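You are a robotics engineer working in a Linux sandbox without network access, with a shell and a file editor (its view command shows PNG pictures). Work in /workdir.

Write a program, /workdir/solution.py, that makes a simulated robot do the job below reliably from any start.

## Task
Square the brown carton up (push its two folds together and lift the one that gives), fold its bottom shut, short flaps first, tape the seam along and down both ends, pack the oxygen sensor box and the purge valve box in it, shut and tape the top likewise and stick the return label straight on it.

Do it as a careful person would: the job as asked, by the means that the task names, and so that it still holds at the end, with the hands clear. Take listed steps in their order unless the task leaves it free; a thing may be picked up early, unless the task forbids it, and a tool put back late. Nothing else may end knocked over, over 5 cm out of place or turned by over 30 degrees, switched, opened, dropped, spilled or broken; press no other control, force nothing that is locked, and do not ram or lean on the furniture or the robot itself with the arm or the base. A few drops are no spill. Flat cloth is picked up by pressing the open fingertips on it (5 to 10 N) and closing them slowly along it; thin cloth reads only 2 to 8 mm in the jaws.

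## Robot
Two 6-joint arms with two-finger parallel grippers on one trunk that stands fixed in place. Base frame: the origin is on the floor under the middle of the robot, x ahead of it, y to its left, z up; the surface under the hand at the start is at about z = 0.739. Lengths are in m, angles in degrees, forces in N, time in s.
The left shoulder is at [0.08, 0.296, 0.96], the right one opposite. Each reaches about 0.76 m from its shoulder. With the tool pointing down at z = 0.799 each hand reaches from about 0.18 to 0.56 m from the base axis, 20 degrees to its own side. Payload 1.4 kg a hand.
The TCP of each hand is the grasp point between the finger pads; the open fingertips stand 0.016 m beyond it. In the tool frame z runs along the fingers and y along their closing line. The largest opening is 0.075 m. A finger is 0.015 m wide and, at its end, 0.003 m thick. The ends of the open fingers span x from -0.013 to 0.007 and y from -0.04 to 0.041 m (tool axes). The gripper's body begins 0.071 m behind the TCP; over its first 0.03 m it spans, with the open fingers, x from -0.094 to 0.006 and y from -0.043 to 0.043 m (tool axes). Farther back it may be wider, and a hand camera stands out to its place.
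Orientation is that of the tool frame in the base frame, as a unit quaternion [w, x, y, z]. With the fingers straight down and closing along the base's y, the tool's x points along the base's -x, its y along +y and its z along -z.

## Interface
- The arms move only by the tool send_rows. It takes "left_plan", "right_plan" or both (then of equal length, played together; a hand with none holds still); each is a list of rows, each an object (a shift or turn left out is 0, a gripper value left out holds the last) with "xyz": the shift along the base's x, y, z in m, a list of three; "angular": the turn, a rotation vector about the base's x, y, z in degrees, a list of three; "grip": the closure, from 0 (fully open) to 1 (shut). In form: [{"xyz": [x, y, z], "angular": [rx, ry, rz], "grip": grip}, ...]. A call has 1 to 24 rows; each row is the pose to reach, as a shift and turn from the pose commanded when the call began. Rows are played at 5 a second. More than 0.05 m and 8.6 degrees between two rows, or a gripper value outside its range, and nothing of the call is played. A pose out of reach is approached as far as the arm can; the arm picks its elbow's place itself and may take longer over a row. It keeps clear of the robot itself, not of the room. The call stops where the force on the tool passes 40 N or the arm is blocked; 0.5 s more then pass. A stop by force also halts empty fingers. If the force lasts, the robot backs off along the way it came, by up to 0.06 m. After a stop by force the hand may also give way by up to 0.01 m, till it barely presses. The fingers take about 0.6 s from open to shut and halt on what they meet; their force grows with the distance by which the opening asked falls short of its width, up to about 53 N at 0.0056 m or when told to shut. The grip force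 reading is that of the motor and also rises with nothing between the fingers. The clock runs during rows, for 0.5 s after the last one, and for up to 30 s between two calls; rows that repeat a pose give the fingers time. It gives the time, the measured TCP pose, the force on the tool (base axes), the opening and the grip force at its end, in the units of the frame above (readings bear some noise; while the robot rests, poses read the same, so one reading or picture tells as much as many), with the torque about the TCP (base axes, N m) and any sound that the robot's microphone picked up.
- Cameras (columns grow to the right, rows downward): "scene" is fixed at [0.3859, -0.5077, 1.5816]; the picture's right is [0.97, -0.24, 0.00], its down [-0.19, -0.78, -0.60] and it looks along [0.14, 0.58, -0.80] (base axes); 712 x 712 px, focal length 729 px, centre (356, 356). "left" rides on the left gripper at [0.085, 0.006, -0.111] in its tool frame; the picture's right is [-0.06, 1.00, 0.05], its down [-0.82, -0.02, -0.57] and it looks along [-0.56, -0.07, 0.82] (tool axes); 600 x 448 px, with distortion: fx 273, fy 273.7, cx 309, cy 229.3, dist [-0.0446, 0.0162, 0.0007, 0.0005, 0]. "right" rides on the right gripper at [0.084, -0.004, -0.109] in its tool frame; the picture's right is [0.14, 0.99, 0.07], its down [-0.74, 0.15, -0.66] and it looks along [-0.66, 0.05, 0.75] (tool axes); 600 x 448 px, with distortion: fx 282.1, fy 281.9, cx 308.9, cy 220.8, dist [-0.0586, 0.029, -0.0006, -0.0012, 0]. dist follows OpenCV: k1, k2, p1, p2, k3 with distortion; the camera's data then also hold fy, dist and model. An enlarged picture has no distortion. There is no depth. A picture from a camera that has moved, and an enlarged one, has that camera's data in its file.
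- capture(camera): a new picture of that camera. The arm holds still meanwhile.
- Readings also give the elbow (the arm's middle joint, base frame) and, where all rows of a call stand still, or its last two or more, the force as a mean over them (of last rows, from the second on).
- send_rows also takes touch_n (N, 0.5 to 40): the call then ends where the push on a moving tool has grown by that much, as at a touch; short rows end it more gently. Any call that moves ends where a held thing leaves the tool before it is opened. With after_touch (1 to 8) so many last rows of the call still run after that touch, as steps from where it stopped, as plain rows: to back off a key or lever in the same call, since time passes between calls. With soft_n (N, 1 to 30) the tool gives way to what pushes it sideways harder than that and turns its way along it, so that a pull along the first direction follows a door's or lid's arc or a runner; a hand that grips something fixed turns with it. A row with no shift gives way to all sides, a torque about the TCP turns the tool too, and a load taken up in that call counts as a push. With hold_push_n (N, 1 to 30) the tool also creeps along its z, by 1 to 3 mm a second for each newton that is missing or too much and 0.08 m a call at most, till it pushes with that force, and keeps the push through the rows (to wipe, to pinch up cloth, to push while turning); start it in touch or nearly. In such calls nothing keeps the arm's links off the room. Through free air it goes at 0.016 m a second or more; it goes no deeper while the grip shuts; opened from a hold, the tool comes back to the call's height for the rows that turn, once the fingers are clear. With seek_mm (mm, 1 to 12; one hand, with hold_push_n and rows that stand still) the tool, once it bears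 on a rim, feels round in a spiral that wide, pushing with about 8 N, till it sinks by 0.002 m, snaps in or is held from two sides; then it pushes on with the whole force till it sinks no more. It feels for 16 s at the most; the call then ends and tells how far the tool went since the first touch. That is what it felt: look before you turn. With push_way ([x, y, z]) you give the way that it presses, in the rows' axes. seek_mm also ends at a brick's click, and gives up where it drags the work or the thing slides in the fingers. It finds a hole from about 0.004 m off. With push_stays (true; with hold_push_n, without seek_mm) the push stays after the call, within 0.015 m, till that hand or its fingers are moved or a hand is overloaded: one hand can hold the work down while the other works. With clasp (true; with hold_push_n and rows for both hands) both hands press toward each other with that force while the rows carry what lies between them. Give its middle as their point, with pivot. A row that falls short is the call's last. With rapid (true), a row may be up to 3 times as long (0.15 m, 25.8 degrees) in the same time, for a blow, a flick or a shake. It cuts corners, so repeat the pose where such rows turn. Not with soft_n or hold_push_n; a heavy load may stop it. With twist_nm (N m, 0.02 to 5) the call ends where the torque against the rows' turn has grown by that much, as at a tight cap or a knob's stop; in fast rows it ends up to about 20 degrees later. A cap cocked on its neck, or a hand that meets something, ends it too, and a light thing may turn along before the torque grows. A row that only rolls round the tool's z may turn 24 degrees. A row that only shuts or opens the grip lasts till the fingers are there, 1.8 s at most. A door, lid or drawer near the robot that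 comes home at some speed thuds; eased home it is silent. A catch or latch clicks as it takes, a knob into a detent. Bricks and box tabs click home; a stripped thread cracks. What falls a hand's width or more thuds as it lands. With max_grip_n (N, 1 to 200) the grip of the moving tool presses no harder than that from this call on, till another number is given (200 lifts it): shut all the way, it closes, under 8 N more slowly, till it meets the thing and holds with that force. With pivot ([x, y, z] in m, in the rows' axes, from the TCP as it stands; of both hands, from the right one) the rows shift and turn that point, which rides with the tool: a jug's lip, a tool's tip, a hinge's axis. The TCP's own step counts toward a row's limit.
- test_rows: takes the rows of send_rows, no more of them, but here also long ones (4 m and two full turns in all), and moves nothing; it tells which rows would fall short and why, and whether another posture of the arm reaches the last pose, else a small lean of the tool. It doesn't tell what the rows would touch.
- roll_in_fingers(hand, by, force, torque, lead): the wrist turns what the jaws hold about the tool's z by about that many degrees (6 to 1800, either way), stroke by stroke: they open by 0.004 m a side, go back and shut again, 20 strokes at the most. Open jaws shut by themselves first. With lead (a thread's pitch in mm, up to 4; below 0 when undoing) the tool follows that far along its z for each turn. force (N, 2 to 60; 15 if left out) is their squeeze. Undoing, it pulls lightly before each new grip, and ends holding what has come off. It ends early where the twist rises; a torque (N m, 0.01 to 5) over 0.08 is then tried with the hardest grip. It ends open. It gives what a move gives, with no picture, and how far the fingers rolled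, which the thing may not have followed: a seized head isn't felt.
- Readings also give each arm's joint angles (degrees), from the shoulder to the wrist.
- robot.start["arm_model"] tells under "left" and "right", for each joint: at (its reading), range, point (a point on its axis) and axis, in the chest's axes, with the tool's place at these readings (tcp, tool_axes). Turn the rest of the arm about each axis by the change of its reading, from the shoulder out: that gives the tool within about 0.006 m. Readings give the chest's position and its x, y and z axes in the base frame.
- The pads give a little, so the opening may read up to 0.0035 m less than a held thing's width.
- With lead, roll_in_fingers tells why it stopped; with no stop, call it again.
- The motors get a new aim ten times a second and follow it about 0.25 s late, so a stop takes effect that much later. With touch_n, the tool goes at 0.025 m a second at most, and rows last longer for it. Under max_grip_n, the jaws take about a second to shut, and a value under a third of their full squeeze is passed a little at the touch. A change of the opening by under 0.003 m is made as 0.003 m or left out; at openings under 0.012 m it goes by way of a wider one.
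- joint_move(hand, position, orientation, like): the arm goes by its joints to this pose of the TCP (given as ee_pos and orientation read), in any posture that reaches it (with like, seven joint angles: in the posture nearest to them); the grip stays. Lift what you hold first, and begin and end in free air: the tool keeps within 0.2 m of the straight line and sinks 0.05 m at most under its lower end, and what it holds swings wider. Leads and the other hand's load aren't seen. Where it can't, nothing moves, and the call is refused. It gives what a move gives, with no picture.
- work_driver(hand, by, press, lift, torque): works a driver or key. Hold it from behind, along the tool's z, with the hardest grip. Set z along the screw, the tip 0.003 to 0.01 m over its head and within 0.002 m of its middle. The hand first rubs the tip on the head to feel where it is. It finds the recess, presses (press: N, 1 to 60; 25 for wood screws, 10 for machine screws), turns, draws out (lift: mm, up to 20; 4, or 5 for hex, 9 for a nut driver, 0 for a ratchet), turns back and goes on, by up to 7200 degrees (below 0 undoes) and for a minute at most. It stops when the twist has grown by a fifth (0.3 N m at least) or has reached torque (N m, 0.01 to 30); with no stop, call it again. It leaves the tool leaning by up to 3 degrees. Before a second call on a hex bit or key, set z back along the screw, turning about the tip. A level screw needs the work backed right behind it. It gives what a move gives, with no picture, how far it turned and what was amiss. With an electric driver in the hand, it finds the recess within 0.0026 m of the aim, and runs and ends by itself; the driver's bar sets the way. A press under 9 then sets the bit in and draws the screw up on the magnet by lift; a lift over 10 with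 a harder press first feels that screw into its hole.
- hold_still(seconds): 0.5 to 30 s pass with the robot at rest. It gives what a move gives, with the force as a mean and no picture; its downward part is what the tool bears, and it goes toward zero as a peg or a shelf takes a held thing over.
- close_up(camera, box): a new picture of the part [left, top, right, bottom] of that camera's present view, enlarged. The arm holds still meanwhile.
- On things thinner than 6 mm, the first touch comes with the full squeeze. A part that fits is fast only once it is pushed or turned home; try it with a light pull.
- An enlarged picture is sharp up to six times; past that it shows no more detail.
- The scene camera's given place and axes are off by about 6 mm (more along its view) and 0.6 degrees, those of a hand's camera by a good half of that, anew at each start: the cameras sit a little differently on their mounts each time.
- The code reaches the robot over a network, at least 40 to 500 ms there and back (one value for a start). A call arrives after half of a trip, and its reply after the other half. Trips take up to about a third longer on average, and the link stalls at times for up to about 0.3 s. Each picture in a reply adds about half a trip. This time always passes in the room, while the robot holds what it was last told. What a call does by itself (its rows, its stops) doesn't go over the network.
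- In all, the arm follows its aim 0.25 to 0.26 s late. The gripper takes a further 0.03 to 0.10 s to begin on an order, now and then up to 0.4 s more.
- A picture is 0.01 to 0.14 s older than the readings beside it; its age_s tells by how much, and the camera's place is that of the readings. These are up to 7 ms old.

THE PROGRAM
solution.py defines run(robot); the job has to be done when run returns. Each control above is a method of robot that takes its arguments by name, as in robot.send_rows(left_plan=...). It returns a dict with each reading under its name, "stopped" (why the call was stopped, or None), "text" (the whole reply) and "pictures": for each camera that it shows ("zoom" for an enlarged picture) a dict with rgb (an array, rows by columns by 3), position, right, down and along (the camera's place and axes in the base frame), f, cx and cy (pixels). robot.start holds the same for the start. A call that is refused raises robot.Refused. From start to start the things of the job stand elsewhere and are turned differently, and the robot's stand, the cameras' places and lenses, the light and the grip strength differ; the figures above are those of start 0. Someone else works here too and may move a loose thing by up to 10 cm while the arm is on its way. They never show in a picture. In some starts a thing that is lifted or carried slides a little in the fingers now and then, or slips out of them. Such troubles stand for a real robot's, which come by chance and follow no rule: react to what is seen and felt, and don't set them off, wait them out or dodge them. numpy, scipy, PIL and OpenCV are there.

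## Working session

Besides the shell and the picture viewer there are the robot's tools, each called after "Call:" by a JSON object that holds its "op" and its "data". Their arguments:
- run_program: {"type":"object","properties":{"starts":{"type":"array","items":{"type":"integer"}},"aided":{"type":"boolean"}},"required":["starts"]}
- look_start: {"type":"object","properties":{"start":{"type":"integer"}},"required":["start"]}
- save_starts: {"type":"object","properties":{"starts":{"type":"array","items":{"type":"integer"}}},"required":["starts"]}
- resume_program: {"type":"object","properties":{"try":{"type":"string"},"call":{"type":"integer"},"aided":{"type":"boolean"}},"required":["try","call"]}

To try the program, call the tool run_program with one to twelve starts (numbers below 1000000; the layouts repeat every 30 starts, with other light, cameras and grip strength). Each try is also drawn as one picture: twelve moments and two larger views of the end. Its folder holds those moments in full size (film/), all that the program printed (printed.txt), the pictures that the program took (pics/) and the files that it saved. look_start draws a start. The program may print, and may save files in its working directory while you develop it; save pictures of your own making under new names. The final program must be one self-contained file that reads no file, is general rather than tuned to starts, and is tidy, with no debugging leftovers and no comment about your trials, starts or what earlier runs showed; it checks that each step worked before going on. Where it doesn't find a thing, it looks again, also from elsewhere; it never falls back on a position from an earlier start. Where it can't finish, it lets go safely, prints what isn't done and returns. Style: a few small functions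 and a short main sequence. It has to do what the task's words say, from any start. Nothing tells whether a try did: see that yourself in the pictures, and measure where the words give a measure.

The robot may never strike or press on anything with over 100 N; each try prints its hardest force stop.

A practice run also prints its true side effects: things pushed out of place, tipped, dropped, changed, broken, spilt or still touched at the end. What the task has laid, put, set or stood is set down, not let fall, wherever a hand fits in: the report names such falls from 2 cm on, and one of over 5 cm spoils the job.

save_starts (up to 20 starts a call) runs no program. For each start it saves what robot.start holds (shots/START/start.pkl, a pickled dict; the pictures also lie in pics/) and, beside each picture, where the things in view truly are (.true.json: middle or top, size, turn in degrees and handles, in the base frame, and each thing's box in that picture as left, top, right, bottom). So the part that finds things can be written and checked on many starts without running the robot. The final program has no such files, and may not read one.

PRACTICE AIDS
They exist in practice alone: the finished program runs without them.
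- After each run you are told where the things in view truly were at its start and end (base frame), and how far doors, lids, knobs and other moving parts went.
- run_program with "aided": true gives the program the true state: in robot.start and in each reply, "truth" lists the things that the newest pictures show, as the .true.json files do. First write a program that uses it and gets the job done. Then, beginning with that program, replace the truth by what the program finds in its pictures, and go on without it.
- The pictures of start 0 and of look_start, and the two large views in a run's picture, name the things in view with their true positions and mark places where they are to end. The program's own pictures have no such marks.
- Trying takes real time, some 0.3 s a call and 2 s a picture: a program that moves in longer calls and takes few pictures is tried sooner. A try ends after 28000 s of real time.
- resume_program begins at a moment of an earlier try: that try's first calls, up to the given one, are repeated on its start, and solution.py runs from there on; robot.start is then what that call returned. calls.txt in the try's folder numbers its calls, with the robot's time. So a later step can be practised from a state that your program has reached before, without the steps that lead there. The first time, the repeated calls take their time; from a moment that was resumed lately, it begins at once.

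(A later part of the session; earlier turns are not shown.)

```bash
cd /workdir && ls && wc -l src/*.py *.py && cat src/a_geom.py src/b_arm.py
```

```text
__pycache__
dev.py
exp.py
harness.py
pics
runs
sheet.py
shots
solution.py
src
start0
tmp
v.sh
  121 src/a_geom.py
  208 src/b_arm.py
   51 src/c2_shapes.py
  128 src/c_camera.py
   18 src/d_survey.py
  108 src/e_fit.py
   94 src/f_plan.py
   51 dev.py
   21 exp.py
   94 harness.py
   15 sheet.py
   13 solution.py
  922 total
import numpy as np
import cv2
from scipy.optimize import least_squares
from scipy.spatial.transform import Rotation

HANDS = ("left", "right")
X, Y, Z = np.eye(3)


class Failed(Exception):
    """A step of the job could not be done."""


# ------------------------------------- geometry (for single items and for stacks)

def vec(*values):
    return np.stack(np.broadcast_arrays(*values), axis=-1).astype(float)


def length(v):
    return np.linalg.norm(v, axis=-1)


def unit(v):
    return np.asarray(v, float) / length(v)[..., None]


def sind(degrees):
    return np.sin(np.radians(degrees))


def cosd(degrees):
    return np.cos(np.radians(degrees))


def angle_of(y, x):
    return np.degrees(np.arctan2(y, x))


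def heading(v):
    return angle_of(v[..., 1], v[..., 0])


def wrap(degrees, period=360.0):
    return (degrees + period / 2) % period - period / 2


def from_turn(turn):
    turn = np.radians(np.asarray(turn, float))
    return Rotation.from_rotvec(turn.reshape(-1, 3)).as_matrix().reshape(turn.shape + (3,))


def turn_of(R):
    return np.degrees(Rotation.from_matrix(R.reshape(-1, 3, 3)).as_rotvec()).reshape(R.shape[:-1])


def rot(axis, degrees):
    return from_turn(unit(axis) * np.asarray(degrees, float)[..., None])


def pose(p=(0, 0, 0), R=np.eye(3)):
    T = np.zeros(np.broadcast_shapes(np.shape(p)[:-1], R.shape[:-2]) + (4, 4))
    T[..., :3, :3], T[..., :3, 3], T[..., 3, 3] = R, p, 1
    return T


def turned(axis, degrees):
    return pose(R=rot(axis, degrees))


def inv(T):
    return np.linalg.inv(T)


def apply(T, points):
    """One pose on any points, or a stack of poses on one point."""
    return np.asarray(points, float) @ np.swapaxes(T[..., :3, :3], -1, -2) + T[..., :3, 3]


def shifted(T, shift):
    return pose(shift) @ T


def difference(T, origin):
    return np.r_[T[:3, 3] - origin[:3, 3], turn_of(T[:3, :3] @ origin[:3, :3].T)]


def blend(A, B, share):
    step = share * difference(B, A)
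    return pose(A[:3, 3] + step[:3], from_turn(step[3:]) @ A[:3, :3])


def aim(fingers, camera_side):
    """Tool axes with z along `fingers` and x as near to `camera_side` as that allows."""
    y = unit(np.cross(fingers, camera_side))
    z = np.broadcast_to(unit(fingers), y.shape)
    return np.stack([np.cross(y, z), y, z], axis=-1)


def fit(misses, start, spread, scales, guess=None):
    """Least squares that shrug off outliers, coarse to fine; `spread` tells how far `start` may be off."""
    x, spread = np.array(start if guess is None else guess, float), np.asarray(spread, float)
    for scale in scales:
        miss = misses(x)
        slope = np.column_stack([(misses(x + step) - miss) * 1e3 for step in np.diag(spread * 1e-3)])
        weight = 1 / (scale ** 2 + miss ** 2)
        normal = slope.T @ (slope * weight[:, None]) + np.eye(len(x))
        x -= spread * np.linalg.solve(normal, slope.T @ (miss * weight) + (x - start) / spread)
    return x


def search(cost, low, high, count=300, rounds=7):
    """The values between two bounds that cost least: tried at random, then ever closer around the best."""
    dice, low, high = np.random.default_rng(0), np.array(low, float), np.array(high, float)
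    tried = dice.uniform(low, high, (2 * count, len(low)))
    for k in range(rounds):
        costs = cost(tried)
        best = tried[np.argsort(costs)[:12]]
        scatter = dice.normal(size=(count, len(low))) * (high - low) * 0.14 * 0.65 ** k * dice.uniform(0.3, 1, (count, 1))
        tried = np.r_[best, np.clip(best[dice.integers(12, size=count)] + scatter, low, high)]
    return best[0], costs.min()


# ---------------------------------------------------------------- kinematics

SIDE = {"left": 1.0, "right": -1.0}
OTHER = {"left": "right", "right": "left"}
SHOULDER_AHEAD, UPPER_ARM, FOREARM, WRIST_LINK = 0.02, 0.264, vec(0.245, 0, 0.06), 0.074
WRIST_TO_TCP = vec(0.044, 0, 0.1663)
FINGER_END = vec(0, 0, 0.016)
TOOL_AT_ZERO = np.column_stack([-Z, Y, X])
JOINT_AXES = (Z, Y, Y, Y, -Z, X)
JOINT_LOW, JOINT_HIGH = vec(-148, -88, 2, -88, -88, -118), vec(173, 118, 175, 88, 88, 118)
LINK_MASSES = ((1, 1.4, (0, 0, 0.13)), (2, 1.0, (0.12, 0, 0.05)), (3, 0.45, (0.06, 0, 0.03)),
               (4, 0.4, (0.03, 0, 0)), (6, 0.65, (-0.03, 0, -0.09)))
JOINT_STIFFNESS = np.radians(vec(78, 78, 78, 10.5, 10.5, 10.5))


def arm_foot(hand):
    return vec(0.06, 0.3 * SIDE[hand], 0.96)


def link_frames(hand, q):
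    """Frames at the six joints and at the TCP; q is counted alike on both arms."""
    frames = [pose(arm_foot(hand))]
    shifts = (0 * X, SHOULDER_AHEAD * X, UPPER_ARM * Z, FOREARM, WRIST_LINK * X, 0 * X)
    for shift, axis, angle in zip(shifts, JOINT_AXES, np.moveaxis(q - vec(0, 0, 90, 0, 0, 0), -1, 0)):
        frames.append(frames[-1] @ pose(shift, rot(axis, angle)))
    return frames[1:] + [frames[-1] @ pose(TOOL_AT_ZERO @ WRIST_TO_TCP, TOOL_AT_ZERO)]


def tool_pose(hand, q):
    return link_frames(hand, q)[-1]


def solve_joints(hand, T):
    """Joint angles for a tool pose, and the degrees left to the nearest limit (below 0: out of reach)."""
    wrist = apply(T, -WRIST_TO_TCP) - arm_foot(hand)
    yaw = heading(wrist)
    R = rot(Z, -yaw) @ T[..., :3, :3] @ TOOL_AT_ZERO.T
    pitch = wrap(angle_of(-R[..., 2, 0], R[..., 0, 0]) - 60) + 60
    swing = -np.degrees(np.arcsin(np.clip(R[..., 1, 0], -1, 1)))
    roll = angle_of(-R[..., 1, 2], R[..., 1, 1])
    out = length(wrist[..., :2]) - SHOULDER_AHEAD - WRIST_LINK * cosd(pitch)
    up = wrist[..., 2] + WRIST_LINK * sind(pitch)
    span, fore = np.hypot(out, up), length(FOREARM)
    bend = np.degrees(np.arccos(np.clip((span ** 2 - UPPER_ARM ** 2 - fore ** 2) / (2 * UPPER_ARM * fore), -1, 1)))
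    lean = angle_of(out, up) - angle_of(fore * sind(bend), UPPER_ARM + fore * cosd(bend))
    elbow = bend + angle_of(FOREARM[2], FOREARM[0])
    q = vec(yaw, lean, elbow, pitch + 90 - lean - elbow, swing, roll)
    return q, np.minimum(np.minimum(q - JOINT_LOW, JOINT_HIGH - q).min(-1), (UPPER_ARM + fore - 0.002 - span) * 500)


def within_reach(hand, T):
    """The pose itself, or the nearest one that keeps the joints off their limits."""
    q, spare = solve_joints(hand, T)
    if spare >= 1:
        return T
    low, high = np.maximum(JOINT_LOW + 1.5, vec(-180, -180, 29, -180, -180, -180)), JOINT_HIGH - 1.5

    def miss(joints):
        return difference(tool_pose(hand, joints), T) * vec(1000, 1000, 1000, 0.5, 0.5, 0.5)

    return tool_pose(hand, least_squares(miss, np.clip(q, low + 1, high - 1), bounds=(low, high), xtol=1e-4).x)


def joint_torques(frames, point, force, link=5):
    """What a force at a point of a link does to the joints before it."""
    axes = np.array([F[:3, :3] @ axis for F, axis in zip(frames, JOINT_AXES)])
    levers = point - np.array([F[:3, 3] for F in frames[:6]])
    return np.sum(np.cross(levers, force) * axes, axis=1) * (np.arange(6) <= link)


def weight_torques(frames):
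    return sum(joint_torques(frames, apply(frames[link], at), -9.81 * mass * Z, link) for link, mass, at in LINK_MASSES)


def joint_give(load, way):
    """Degrees by which the links lie off their motors: they sag under load and have some play."""
    return (vec(0.04, 0.045, 0.01, 0.2, 0.25, 0.6) * load + vec(0, 0, 0, 0.08, 0.15, 0.03) * np.tanh(load / 0.05)
            - vec(0.18, 0.04, 0, 0, 0.04, 0.03) * way)


def joint_lag(load, way):
    """Degrees by which friction keeps the motors behind their aim."""
    return way * (vec(0.25, 0.23, 0.48, 0.18, 0.44, 0.4) + vec(0, 0.055, 0, 0.22, 0, 0) * abs(load)) \
        - vec(0, 0.018, 0.008, 0, 0, 0) * load


def read_joints(reply, hand):
    a, s = reply[hand + "_joint angles"], -SIDE[hand]
    return vec(s * a[0], a[1], a[3], a[4], s * (a[5] - 90), s * a[6])


def read_pose(reply, hand):
    w, x, y, z = reply[hand + "_orientation"]
    return pose(reply[hand + "_ee_pos"], Rotation.from_quat([x, y, z, w]).as_matrix())


# -------------------------------------------------------------------- motion

def too_long(step):
    return length(step[:3]) > 0.0495 or length(step[3:]) > 8.55


class Arm:
    """What is known of one arm: its errors, where it is meant to be and what it was told."""

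    def __init__(self, hand, reply):
        self.hand, self.zero, self.eye, self.stand = hand, np.zeros(6), np.eye(4), np.eye(4)
        self.way, self.trim, self.push = np.zeros(6), np.zeros(6), np.zeros(3)
        self.told = self.goal = read_pose(reply, hand)
        self.carry()
        self.note(reply)

    def carry(self, weight=0.0, middle=FINGER_END, end=FINGER_END, balls=()):
        """Tells what the hand holds, in the tool's frame: its weight, its working end and its shape."""
        self.weight, self.middle, self.end, self.held = weight, middle, end, balls

    def burden(self, frames):
        return joint_torques(frames, apply(frames[6], self.middle), -self.weight * Z) \
            + joint_torques(frames, apply(frames[6], self.end), -self.push)

    def note(self, reply):
        self.read = read_pose(reply, self.hand)
        self.force, self.width = np.array(reply[self.hand + "_wrist_force"]), reply[self.hand + "_grip_width"]

    def joints(self):
        """The links' true angles, but for the errors of their zeros."""
        q = solve_joints(self.hand, self.read)[0]
        frames = link_frames(self.hand, q)
        return q + joint_give(weight_torques(frames) + self.burden(frames), self.way)

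    def at(self):
        return self.stand @ tool_pose(self.hand, self.joints() + self.zero)

    def order_for(self, T, push):
        """The pose to ask for, so that the hand truly gets to T and pushes with that force there."""
        q, before = (solve_joints(self.hand, inv(self.stand) @ place)[0] for place in (T, self.goal))
        frames = link_frames(self.hand, q)
        self.way = np.clip(self.way + (q - before) / 0.12, -1, 1)
        self.goal, self.push = T, push
        burden = self.burden(frames)
        load = weight_torques(frames) + burden
        motors = q - self.zero - joint_give(load, self.way) + joint_lag(load, self.way) - burden / JOINT_STIFFNESS + self.trim
        return within_reach(self.hand, tool_pose(self.hand, motors))


class Arms(dict):
    """Moves the hands through true poses in the base frame."""

    def __init__(self, robot):
        super().__init__({hand: Arm(hand, robot.start) for hand in HANDS})
        self.robot = robot

    def play(self, waiting, grips, options):
        """Sends rows of ordered poses; gives the reason if that was stopped."""
        hands = list(waiting[0])
        while waiting:
            origin = {hand: self[hand].told for hand in hands}
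            plans, last = {hand: [] for hand in hands}, {hand: np.zeros(6) for hand in hands}
            while waiting and all(len(plans[hand]) < 24 and length(last[hand][3:]) < 160 for hand in hands):
                row = {hand: difference(T, origin[hand]) for hand, T in waiting[0].items()}
                if any(too_long(row[hand] - last[hand]) for hand in hands):
                    waiting.insert(0, {hand: blend(self[hand].told, T, 0.5) for hand, T in waiting[0].items()})
                    continue
                for hand, T in waiting.pop(0).items():
                    self[hand].told, last[hand] = T, row[hand]
                    closure = {"grip": float(grips[hand])} if grips and hand in grips else {}
                    plans[hand].append({"xyz": row[hand][:3].tolist(), "angular": row[hand][3:].tolist(), **closure})
            self.reply = self.robot.send_rows(**{hand + "_plan": rows for hand, rows in plans.items()}, **options)
            for arm in self.values():
                arm.note(self.reply)
            stopped = self.reply["stopped"] or ("out of reach" if "out of reach" in self.reply["text"] else None)
            if stopped:
                for hand in hands:
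                    self[hand].told, self[hand].goal, self[hand].push = self[hand].read, self[hand].at(), np.zeros(3)
                return stopped
        return None

    def move(self, speed=0.15, spin=38.0, grips=None, push=None, left=None, right=None, **options):
        """Moves one hand or both through poses, in straight lines and in step with each other."""
        goals = {hand: [goal] if isinstance(goal, np.ndarray) else list(goal)
                 for hand, goal in zip(HANDS, (left, right)) if goal is not None}
        paths = {hand: [self[hand].goal] for hand in goals}
        for k in range(max(len(goal) for goal in goals.values())):
            legs = {hand: (paths[hand][-1], goal[min(k, len(goal) - 1)]) for hand, goal in goals.items()}
            gaps = [difference(B, A) for A, B in legs.values()]
            seconds = max(max(length(gap[:3]) / speed, length(gap[3:]) / spin) for gap in gaps)
            steps = max(1, int(np.ceil(5 * seconds - 1e-6)))
            for hand, (A, B) in legs.items():
                paths[hand] += [blend(A, B, (i + 1) / steps) for i in range(steps)]
        orders = {}
        for hand, path in paths.items():
            forces = np.linspace(self[hand].push, (push or {}).get(hand, np.zeros(3)), len(path))
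            orders[hand] = [self[hand].order_for(T, force) for T, force in zip(path[1:], forces[1:])]
        return self.play([dict(zip(orders, row)) for row in zip(*orders.values())], grips, options)

    def swing(self, grips=None, **goals):
        """Goes to poses through free air, turning all joints evenly."""
        ends = {hand: [solve_joints(hand, T)[0] for T in (self[hand].goal, goal)] for hand, goal in goals.items()}
        steps = max(2, int(max(np.abs(b - a).max() for a, b in ends.values()) / 20) + 1)
        return self.move(0.22, 40, grips, **{
            hand: [tool_pose(hand, a + (b - a) * i / steps) for i in range(1, steps)] + [goals[hand]]
            for hand, (a, b) in ends.items()})

    def grip(self, hand, closure, **options):
        self.play([{hand: self[hand].told}], {hand: closure}, options)
        return self[hand].width
```

```bash
cd /workdir && cat src/c_camera.py src/c2_shapes.py src/d_survey.py
```

```text
# ------------------------------------------------------------------- cameras

class View:
    """A picture from a hand's camera, with the true place from which it was taken."""

    def __init__(self, arms, hand):
        arm, picture = arms[hand], arms.robot.capture(camera=hand)["pictures"][hand]
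        self.hand, self.rgb = hand, np.ascontiguousarray(picture["rgb"], np.uint8)
        self.lens = np.array([[picture["f"], 0, picture["cx"] - 0.5],
                              [0, picture.get("fy", picture["f"]), picture["cy"] - 0.5], [0, 0, 1]])
        self.distortion = np.array(picture.get("dist", np.zeros(5)), float)
        axes = Rotation.from_matrix(np.column_stack([picture[k] for k in ("right", "down", "along")])).as_matrix()
        self.mount = inv(arm.read) @ pose(picture["position"], axes)
        self.joints = {name: arms[name].joints() for name in HANDS}
        self.widths = {name: arms[name].width for name in HANDS}
        self.place(arm)
        self.tones = np.log(cv2.GaussianBlur(self.rgb, (0, 0), 0.7).astype(np.float32) + 60)
        self.hidden, self.maps = robot_mask(self, arms), {}

    def coloured(self, colour):
        if colour not in self.maps:
            self.maps[colour] = colour_map(self, colour)
        return self.maps[colour]

    def place(self, arm):
        self.tool = arm.stand @ tool_pose(self.hand, self.joints[self.hand] + arm.zero)
        self.frame = self.tool @ self.mount @ arm.eye
        self.origin = self.frame[:3, 3]
        return self.frame

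    def pixels(self, points):
        """Where points show in the picture; far outside of it for those out of view."""
        seen = apply(inv(self.frame), points)
        depth = np.maximum(seen[..., 2], 0.45 * np.linalg.norm(seen, axis=-1) + 1e-9)
        x, y = seen[..., 0] / depth, seen[..., 1] / depth
        (k1, k2, p1, p2, k3), r = self.distortion, x * x + y * y
        gain = 1 + r * (k1 + r * (k2 + r * k3))
        bent = np.stack([x * gain + 2 * p1 * x * y + p2 * (r + 2 * x * x),
                         y * gain + 2 * p2 * x * y + p1 * (r + 2 * y * y)], axis=-1)
        return np.where(seen[..., 2:] > 0, bent * self.lens[[0, 1], [0, 1]] + self.lens[:2, 2], -1e4)

    def bearings(self, pixels):
        """Unit rays through pixels, in the camera's axes."""
        flat = cv2.undistortPoints(np.asarray(pixels, float).reshape(-1, 1, 2), self.lens, self.distortion)[:, 0]
        rays = np.c_[flat, np.ones(len(flat))]
        return rays / np.linalg.norm(rays, axis=1, keepdims=True)


def features(view):
    """Bearings and descriptors of the marks in a picture, without those on the gripper."""
    grey = cv2.cvtColor(view.rgb, cv2.COLOR_RGB2GRAY)
    gripper = [(0.006, y, z) for z, half in ((0.02, 0.045), (-0.055, 0.068), (-0.1, 0.068)) for y in (-half, half)]
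    free = np.full(grey.shape, 255, np.uint8)
    cv2.fillConvexPoly(free, cv2.convexHull(view.pixels(apply(view.tool, gripper)).astype(np.int32)), 0)
    marks, looks = cv2.SIFT_create(1800, contrastThreshold=0.02).detectAndCompute(grey, free)
    if len(marks) < 2:
        return np.tile(Z, (2, 1)), np.zeros((2, 128), np.float32)
    return view.bearings(np.array([mark.pt for mark in marks]) - 0.25), np.sqrt(looks / looks.sum(1, keepdims=True))


def shared_marks(first, second):
    """The bearings, in either picture, of the marks that both show."""
    likeness = first[1] @ second[1].T
    rows, best, mutual = np.arange(len(likeness)), likeness.argmax(1), likeness.argmax(0)
    gap = 1 - likeness[rows, best]
    likeness[rows, best] = 0
    clear = (gap < 0.6 * (1 - likeness.max(1))) & (mutual[best] == rows)
    a, b = first[0][clear], second[0][best[clear]]
    if len(a) >= 15:
        agree = cv2.findEssentialMat(a[:, :2] / a[:, 2:], b[:, :2] / b[:, 2:], np.eye(3), cv2.USAC_MAGSAC, 0.999, 0.004)[1]
        if agree is not None and agree.sum() >= 15:
            keep = np.flatnonzero(agree)
            keep = keep[np.linspace(0, len(keep) - 1, min(len(keep), 100)).astype(int)]
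            return a[keep], b[keep]
    return a[:0], b[:0]


class Calibration:
    """Finds the errors of the joints' zeros and of the cameras' mounts that make all the views agree."""
    SPREAD = np.tile(vec(0.4, 0.4, 0.4, 2.5, 2, 3, 0.003, 0.003, 0.004, 0.3, 0.3, 0.3), 2)

    def __init__(self, arms, views):
        self.arms, self.views = arms, views
        marks = [features(view) for view in views]
        pairs = [(i, j, *shared_marks(marks[i], marks[j])) for i in range(len(views)) for j in range(i)]
        self.seen_in = [np.concatenate([np.full(len(pair[2]), pair[k]) for pair in pairs]) for k in (0, 1)]
        self.rays = [np.concatenate([pair[k] for pair in pairs]) for k in (2, 3)]
        self.errors = fit(self.misses, np.zeros(24), self.SPREAD, (30, 15, 8, 4, 2, 1, 0.6, 0.6))
        self.adopt(self.errors)
        for view in views:
            view.hidden = robot_mask(view, arms)

    def adopt(self, errors):
        for arm, error in zip(self.arms.values(), errors.reshape(2, 12)):
            arm.zero, arm.eye = error[:6].copy(), pose(error[6:9], from_turn(error[9:]))
        return np.array([view.place(self.arms[view.hand]) for view in self.views])

    def misses(self, errors):
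        frames = self.adopt(errors)
        a, b = (np.einsum("nij,nj->ni", frames[k, :3, :3], ray) for k, ray in zip(self.seen_in, self.rays))
        base = frames[self.seen_in[0], :3, 3] - frames[self.seen_in[1], :3, 3]
        base /= np.linalg.norm(base, axis=1, keepdims=True)
        planes = np.cross(base, a), np.cross(base, b)
        return 275 * np.sum(planes[0] * b, 1) / np.sqrt(np.sum(planes[0] ** 2 + planes[1] ** 2, 1) + 1e-4)

    def level_on(self, rough):
        """Refines the errors on the flat carton, takes its plane for the level and gives its frame."""
        def placed(x):
            return rough @ pose(x[:3], from_turn(x[3:]))

        def shape(x):
            return carton_blocks(placed(x), 2)

        spread = vec(0.03, 0.03, 0.02, 2, 2, 5)
        x = fit_shape(self.views, shape, np.zeros(6), spread, "brown")[0]
        edges = [find_edges(view, shape(x), "brown", 3, 0.02) for view in self.views]
        x = fit(lambda x: np.r_[self.misses(x[6:]), edge_misses(self.views, edges, shape(x[:6]))],
                np.zeros(30), np.r_[spread, self.SPREAD], (1.5, 0.8, 0.6, 0.6), np.r_[x, self.errors])
        tilted = placed(x[:6])
        level = pose(tilted[:3, 3], rot(Z, heading(tilted[:3, 0])))
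        for arm in self.arms.values():
            arm.stand = level @ inv(tilted)
        self.adopt(x[6:])
        for arm in self.arms.values():
            arm.goal = arm.at()
        return level


# -------------------------------------------------------------------- shapes

BOARD, LONG, SHORT, DEEP, FLAP, SLOT = 0.0035, 0.24, 0.17, 0.101, 0.0865, 0.007
FRONT, RIGHT, BACK, LEFT = range(4)
BOTTOM, TOP = -1, 1


def wall_frames(opening):
    """The middle of each wall in the carton's frame: x along the wall, y along the tube, z inwards."""
    rise = SHORT * vec(cosd(opening), 0, sind(opening))
    a, b = vec(-LONG / 2, 0, BOARD), vec(LONG / 2, 0, BOARD)
    creases = (a, b, b + rise, a + rise, a)
    return [pose((creases[k] + creases[k + 1]) / 2, rot(-Y, angle)) @ pose(-BOARD / 2 * Z)
            for k, angle in enumerate((0, opening, 180, 180 + opening))]


def flap_frame(walls, end, side, angle):
    """On a flap's crease: x along it, y toward the top end while it is unfolded, z inwards."""
    return walls[side] @ pose(end * (DEEP / 2 - BOARD * (side % 2)) * Y, rot(X, end * angle))


def carton_blocks(frame, opening, flaps=np.zeros(8)):
    walls, blocks = wall_frames(opening), []
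    for side, span in enumerate((LONG, SHORT, LONG, SHORT)):
        blocks.append((frame @ walls[side], vec(span, DEEP, BOARD) / 2))
        for end, angle in ((BOTTOM, flaps[side]), (TOP, flaps[4 + side])):
            blocks.append((frame @ flap_frame(walls, end, side, angle) @ pose(end * FLAP / 2 * Y),
                           vec(span - SLOT, FLAP, BOARD) / 2))
    return blocks


def corners(low, high):
    return np.array([(x, y, z) for x in (low[0], high[0]) for y in (low[1], high[1]) for z in (low[2], high[2])])


def arm_hulls(hand, q, width):
    """The arm as convex pieces, each given by its corners."""
    frames = link_frames(hand, q)
    sections = ((0.016, -0.007, 0.003), (-0.024, -0.04, 0.011), (-0.056, -0.09, 0.027))
    hand_pieces = [[(x, side * (width / 2 + y), z) for z, back, thick in sections[k:k + 2]
                    for x in (back, 0.007) for y in (0, thick)] for side in (-1, 1) for k in (0, 1)]
    hand_pieces += [corners((-0.094, -0.047, -0.09), (0.007, 0.047, -0.055)),
                    corners((-0.076, -0.032, -0.2), (-0.012, 0.032, -0.09)),
                    corners((-0.02, -0.008, -0.13), (0.08, 0.008, -0.114)),
                    corners((0.072, -0.018, -0.135), (0.104, 0.018, -0.103))]
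    return [apply(frames[6], piece) for piece in hand_pieces] + [
        apply(frames[3], corners((-0.035, -0.04, -0.035), (0.108, 0.04, 0.1))),
        apply(frames[2], corners((-0.04, -0.04, 0.0), (0.25, 0.04, 0.095))),
        apply(frames[1], corners((-0.04, -0.045, -0.04), (0.04, 0.045, 0.3)))]


LOOKOUTS = (((-25, 32, 68, 81, 9, 42), (25, 20, 94, 79, 12, 54)),
            ((-45, -22, 131, 25, -18, 99), (13, 8, 53, 80, -35, 106)),
            ((-48, -2, 92, 79, -46, 78), (-36, -2, 134, 29, -52, 51)),
            ((22, -14, 95, 79, 4, 73), (-44, 22, 112, 42, -54, 33)),
            ((-31, 31, 82, 81, -26, -7), (17, 28, 75, 80, -3, -43)),
            ((3, 8, 133, 11, 51, -89), (20, -12, 72, 80, 50, -101)),
            ((0, 15, 54, 77, 54, -105), (54, -12, 120, 42, 53, -77)),
            ((-25, 0, 100, 80, 0, -10), (-15, 0, 100, 80, 0, 10)))


def look_around(arms):
    views = []
    for postures in LOOKOUTS:
        arms.swing(dict(left=1, right=1), **{hand: tool_pose(hand, vec(*q)) for hand, q in zip(HANDS, postures)})
        views += [View(arms, hand) for hand in HANDS]
    return views
```

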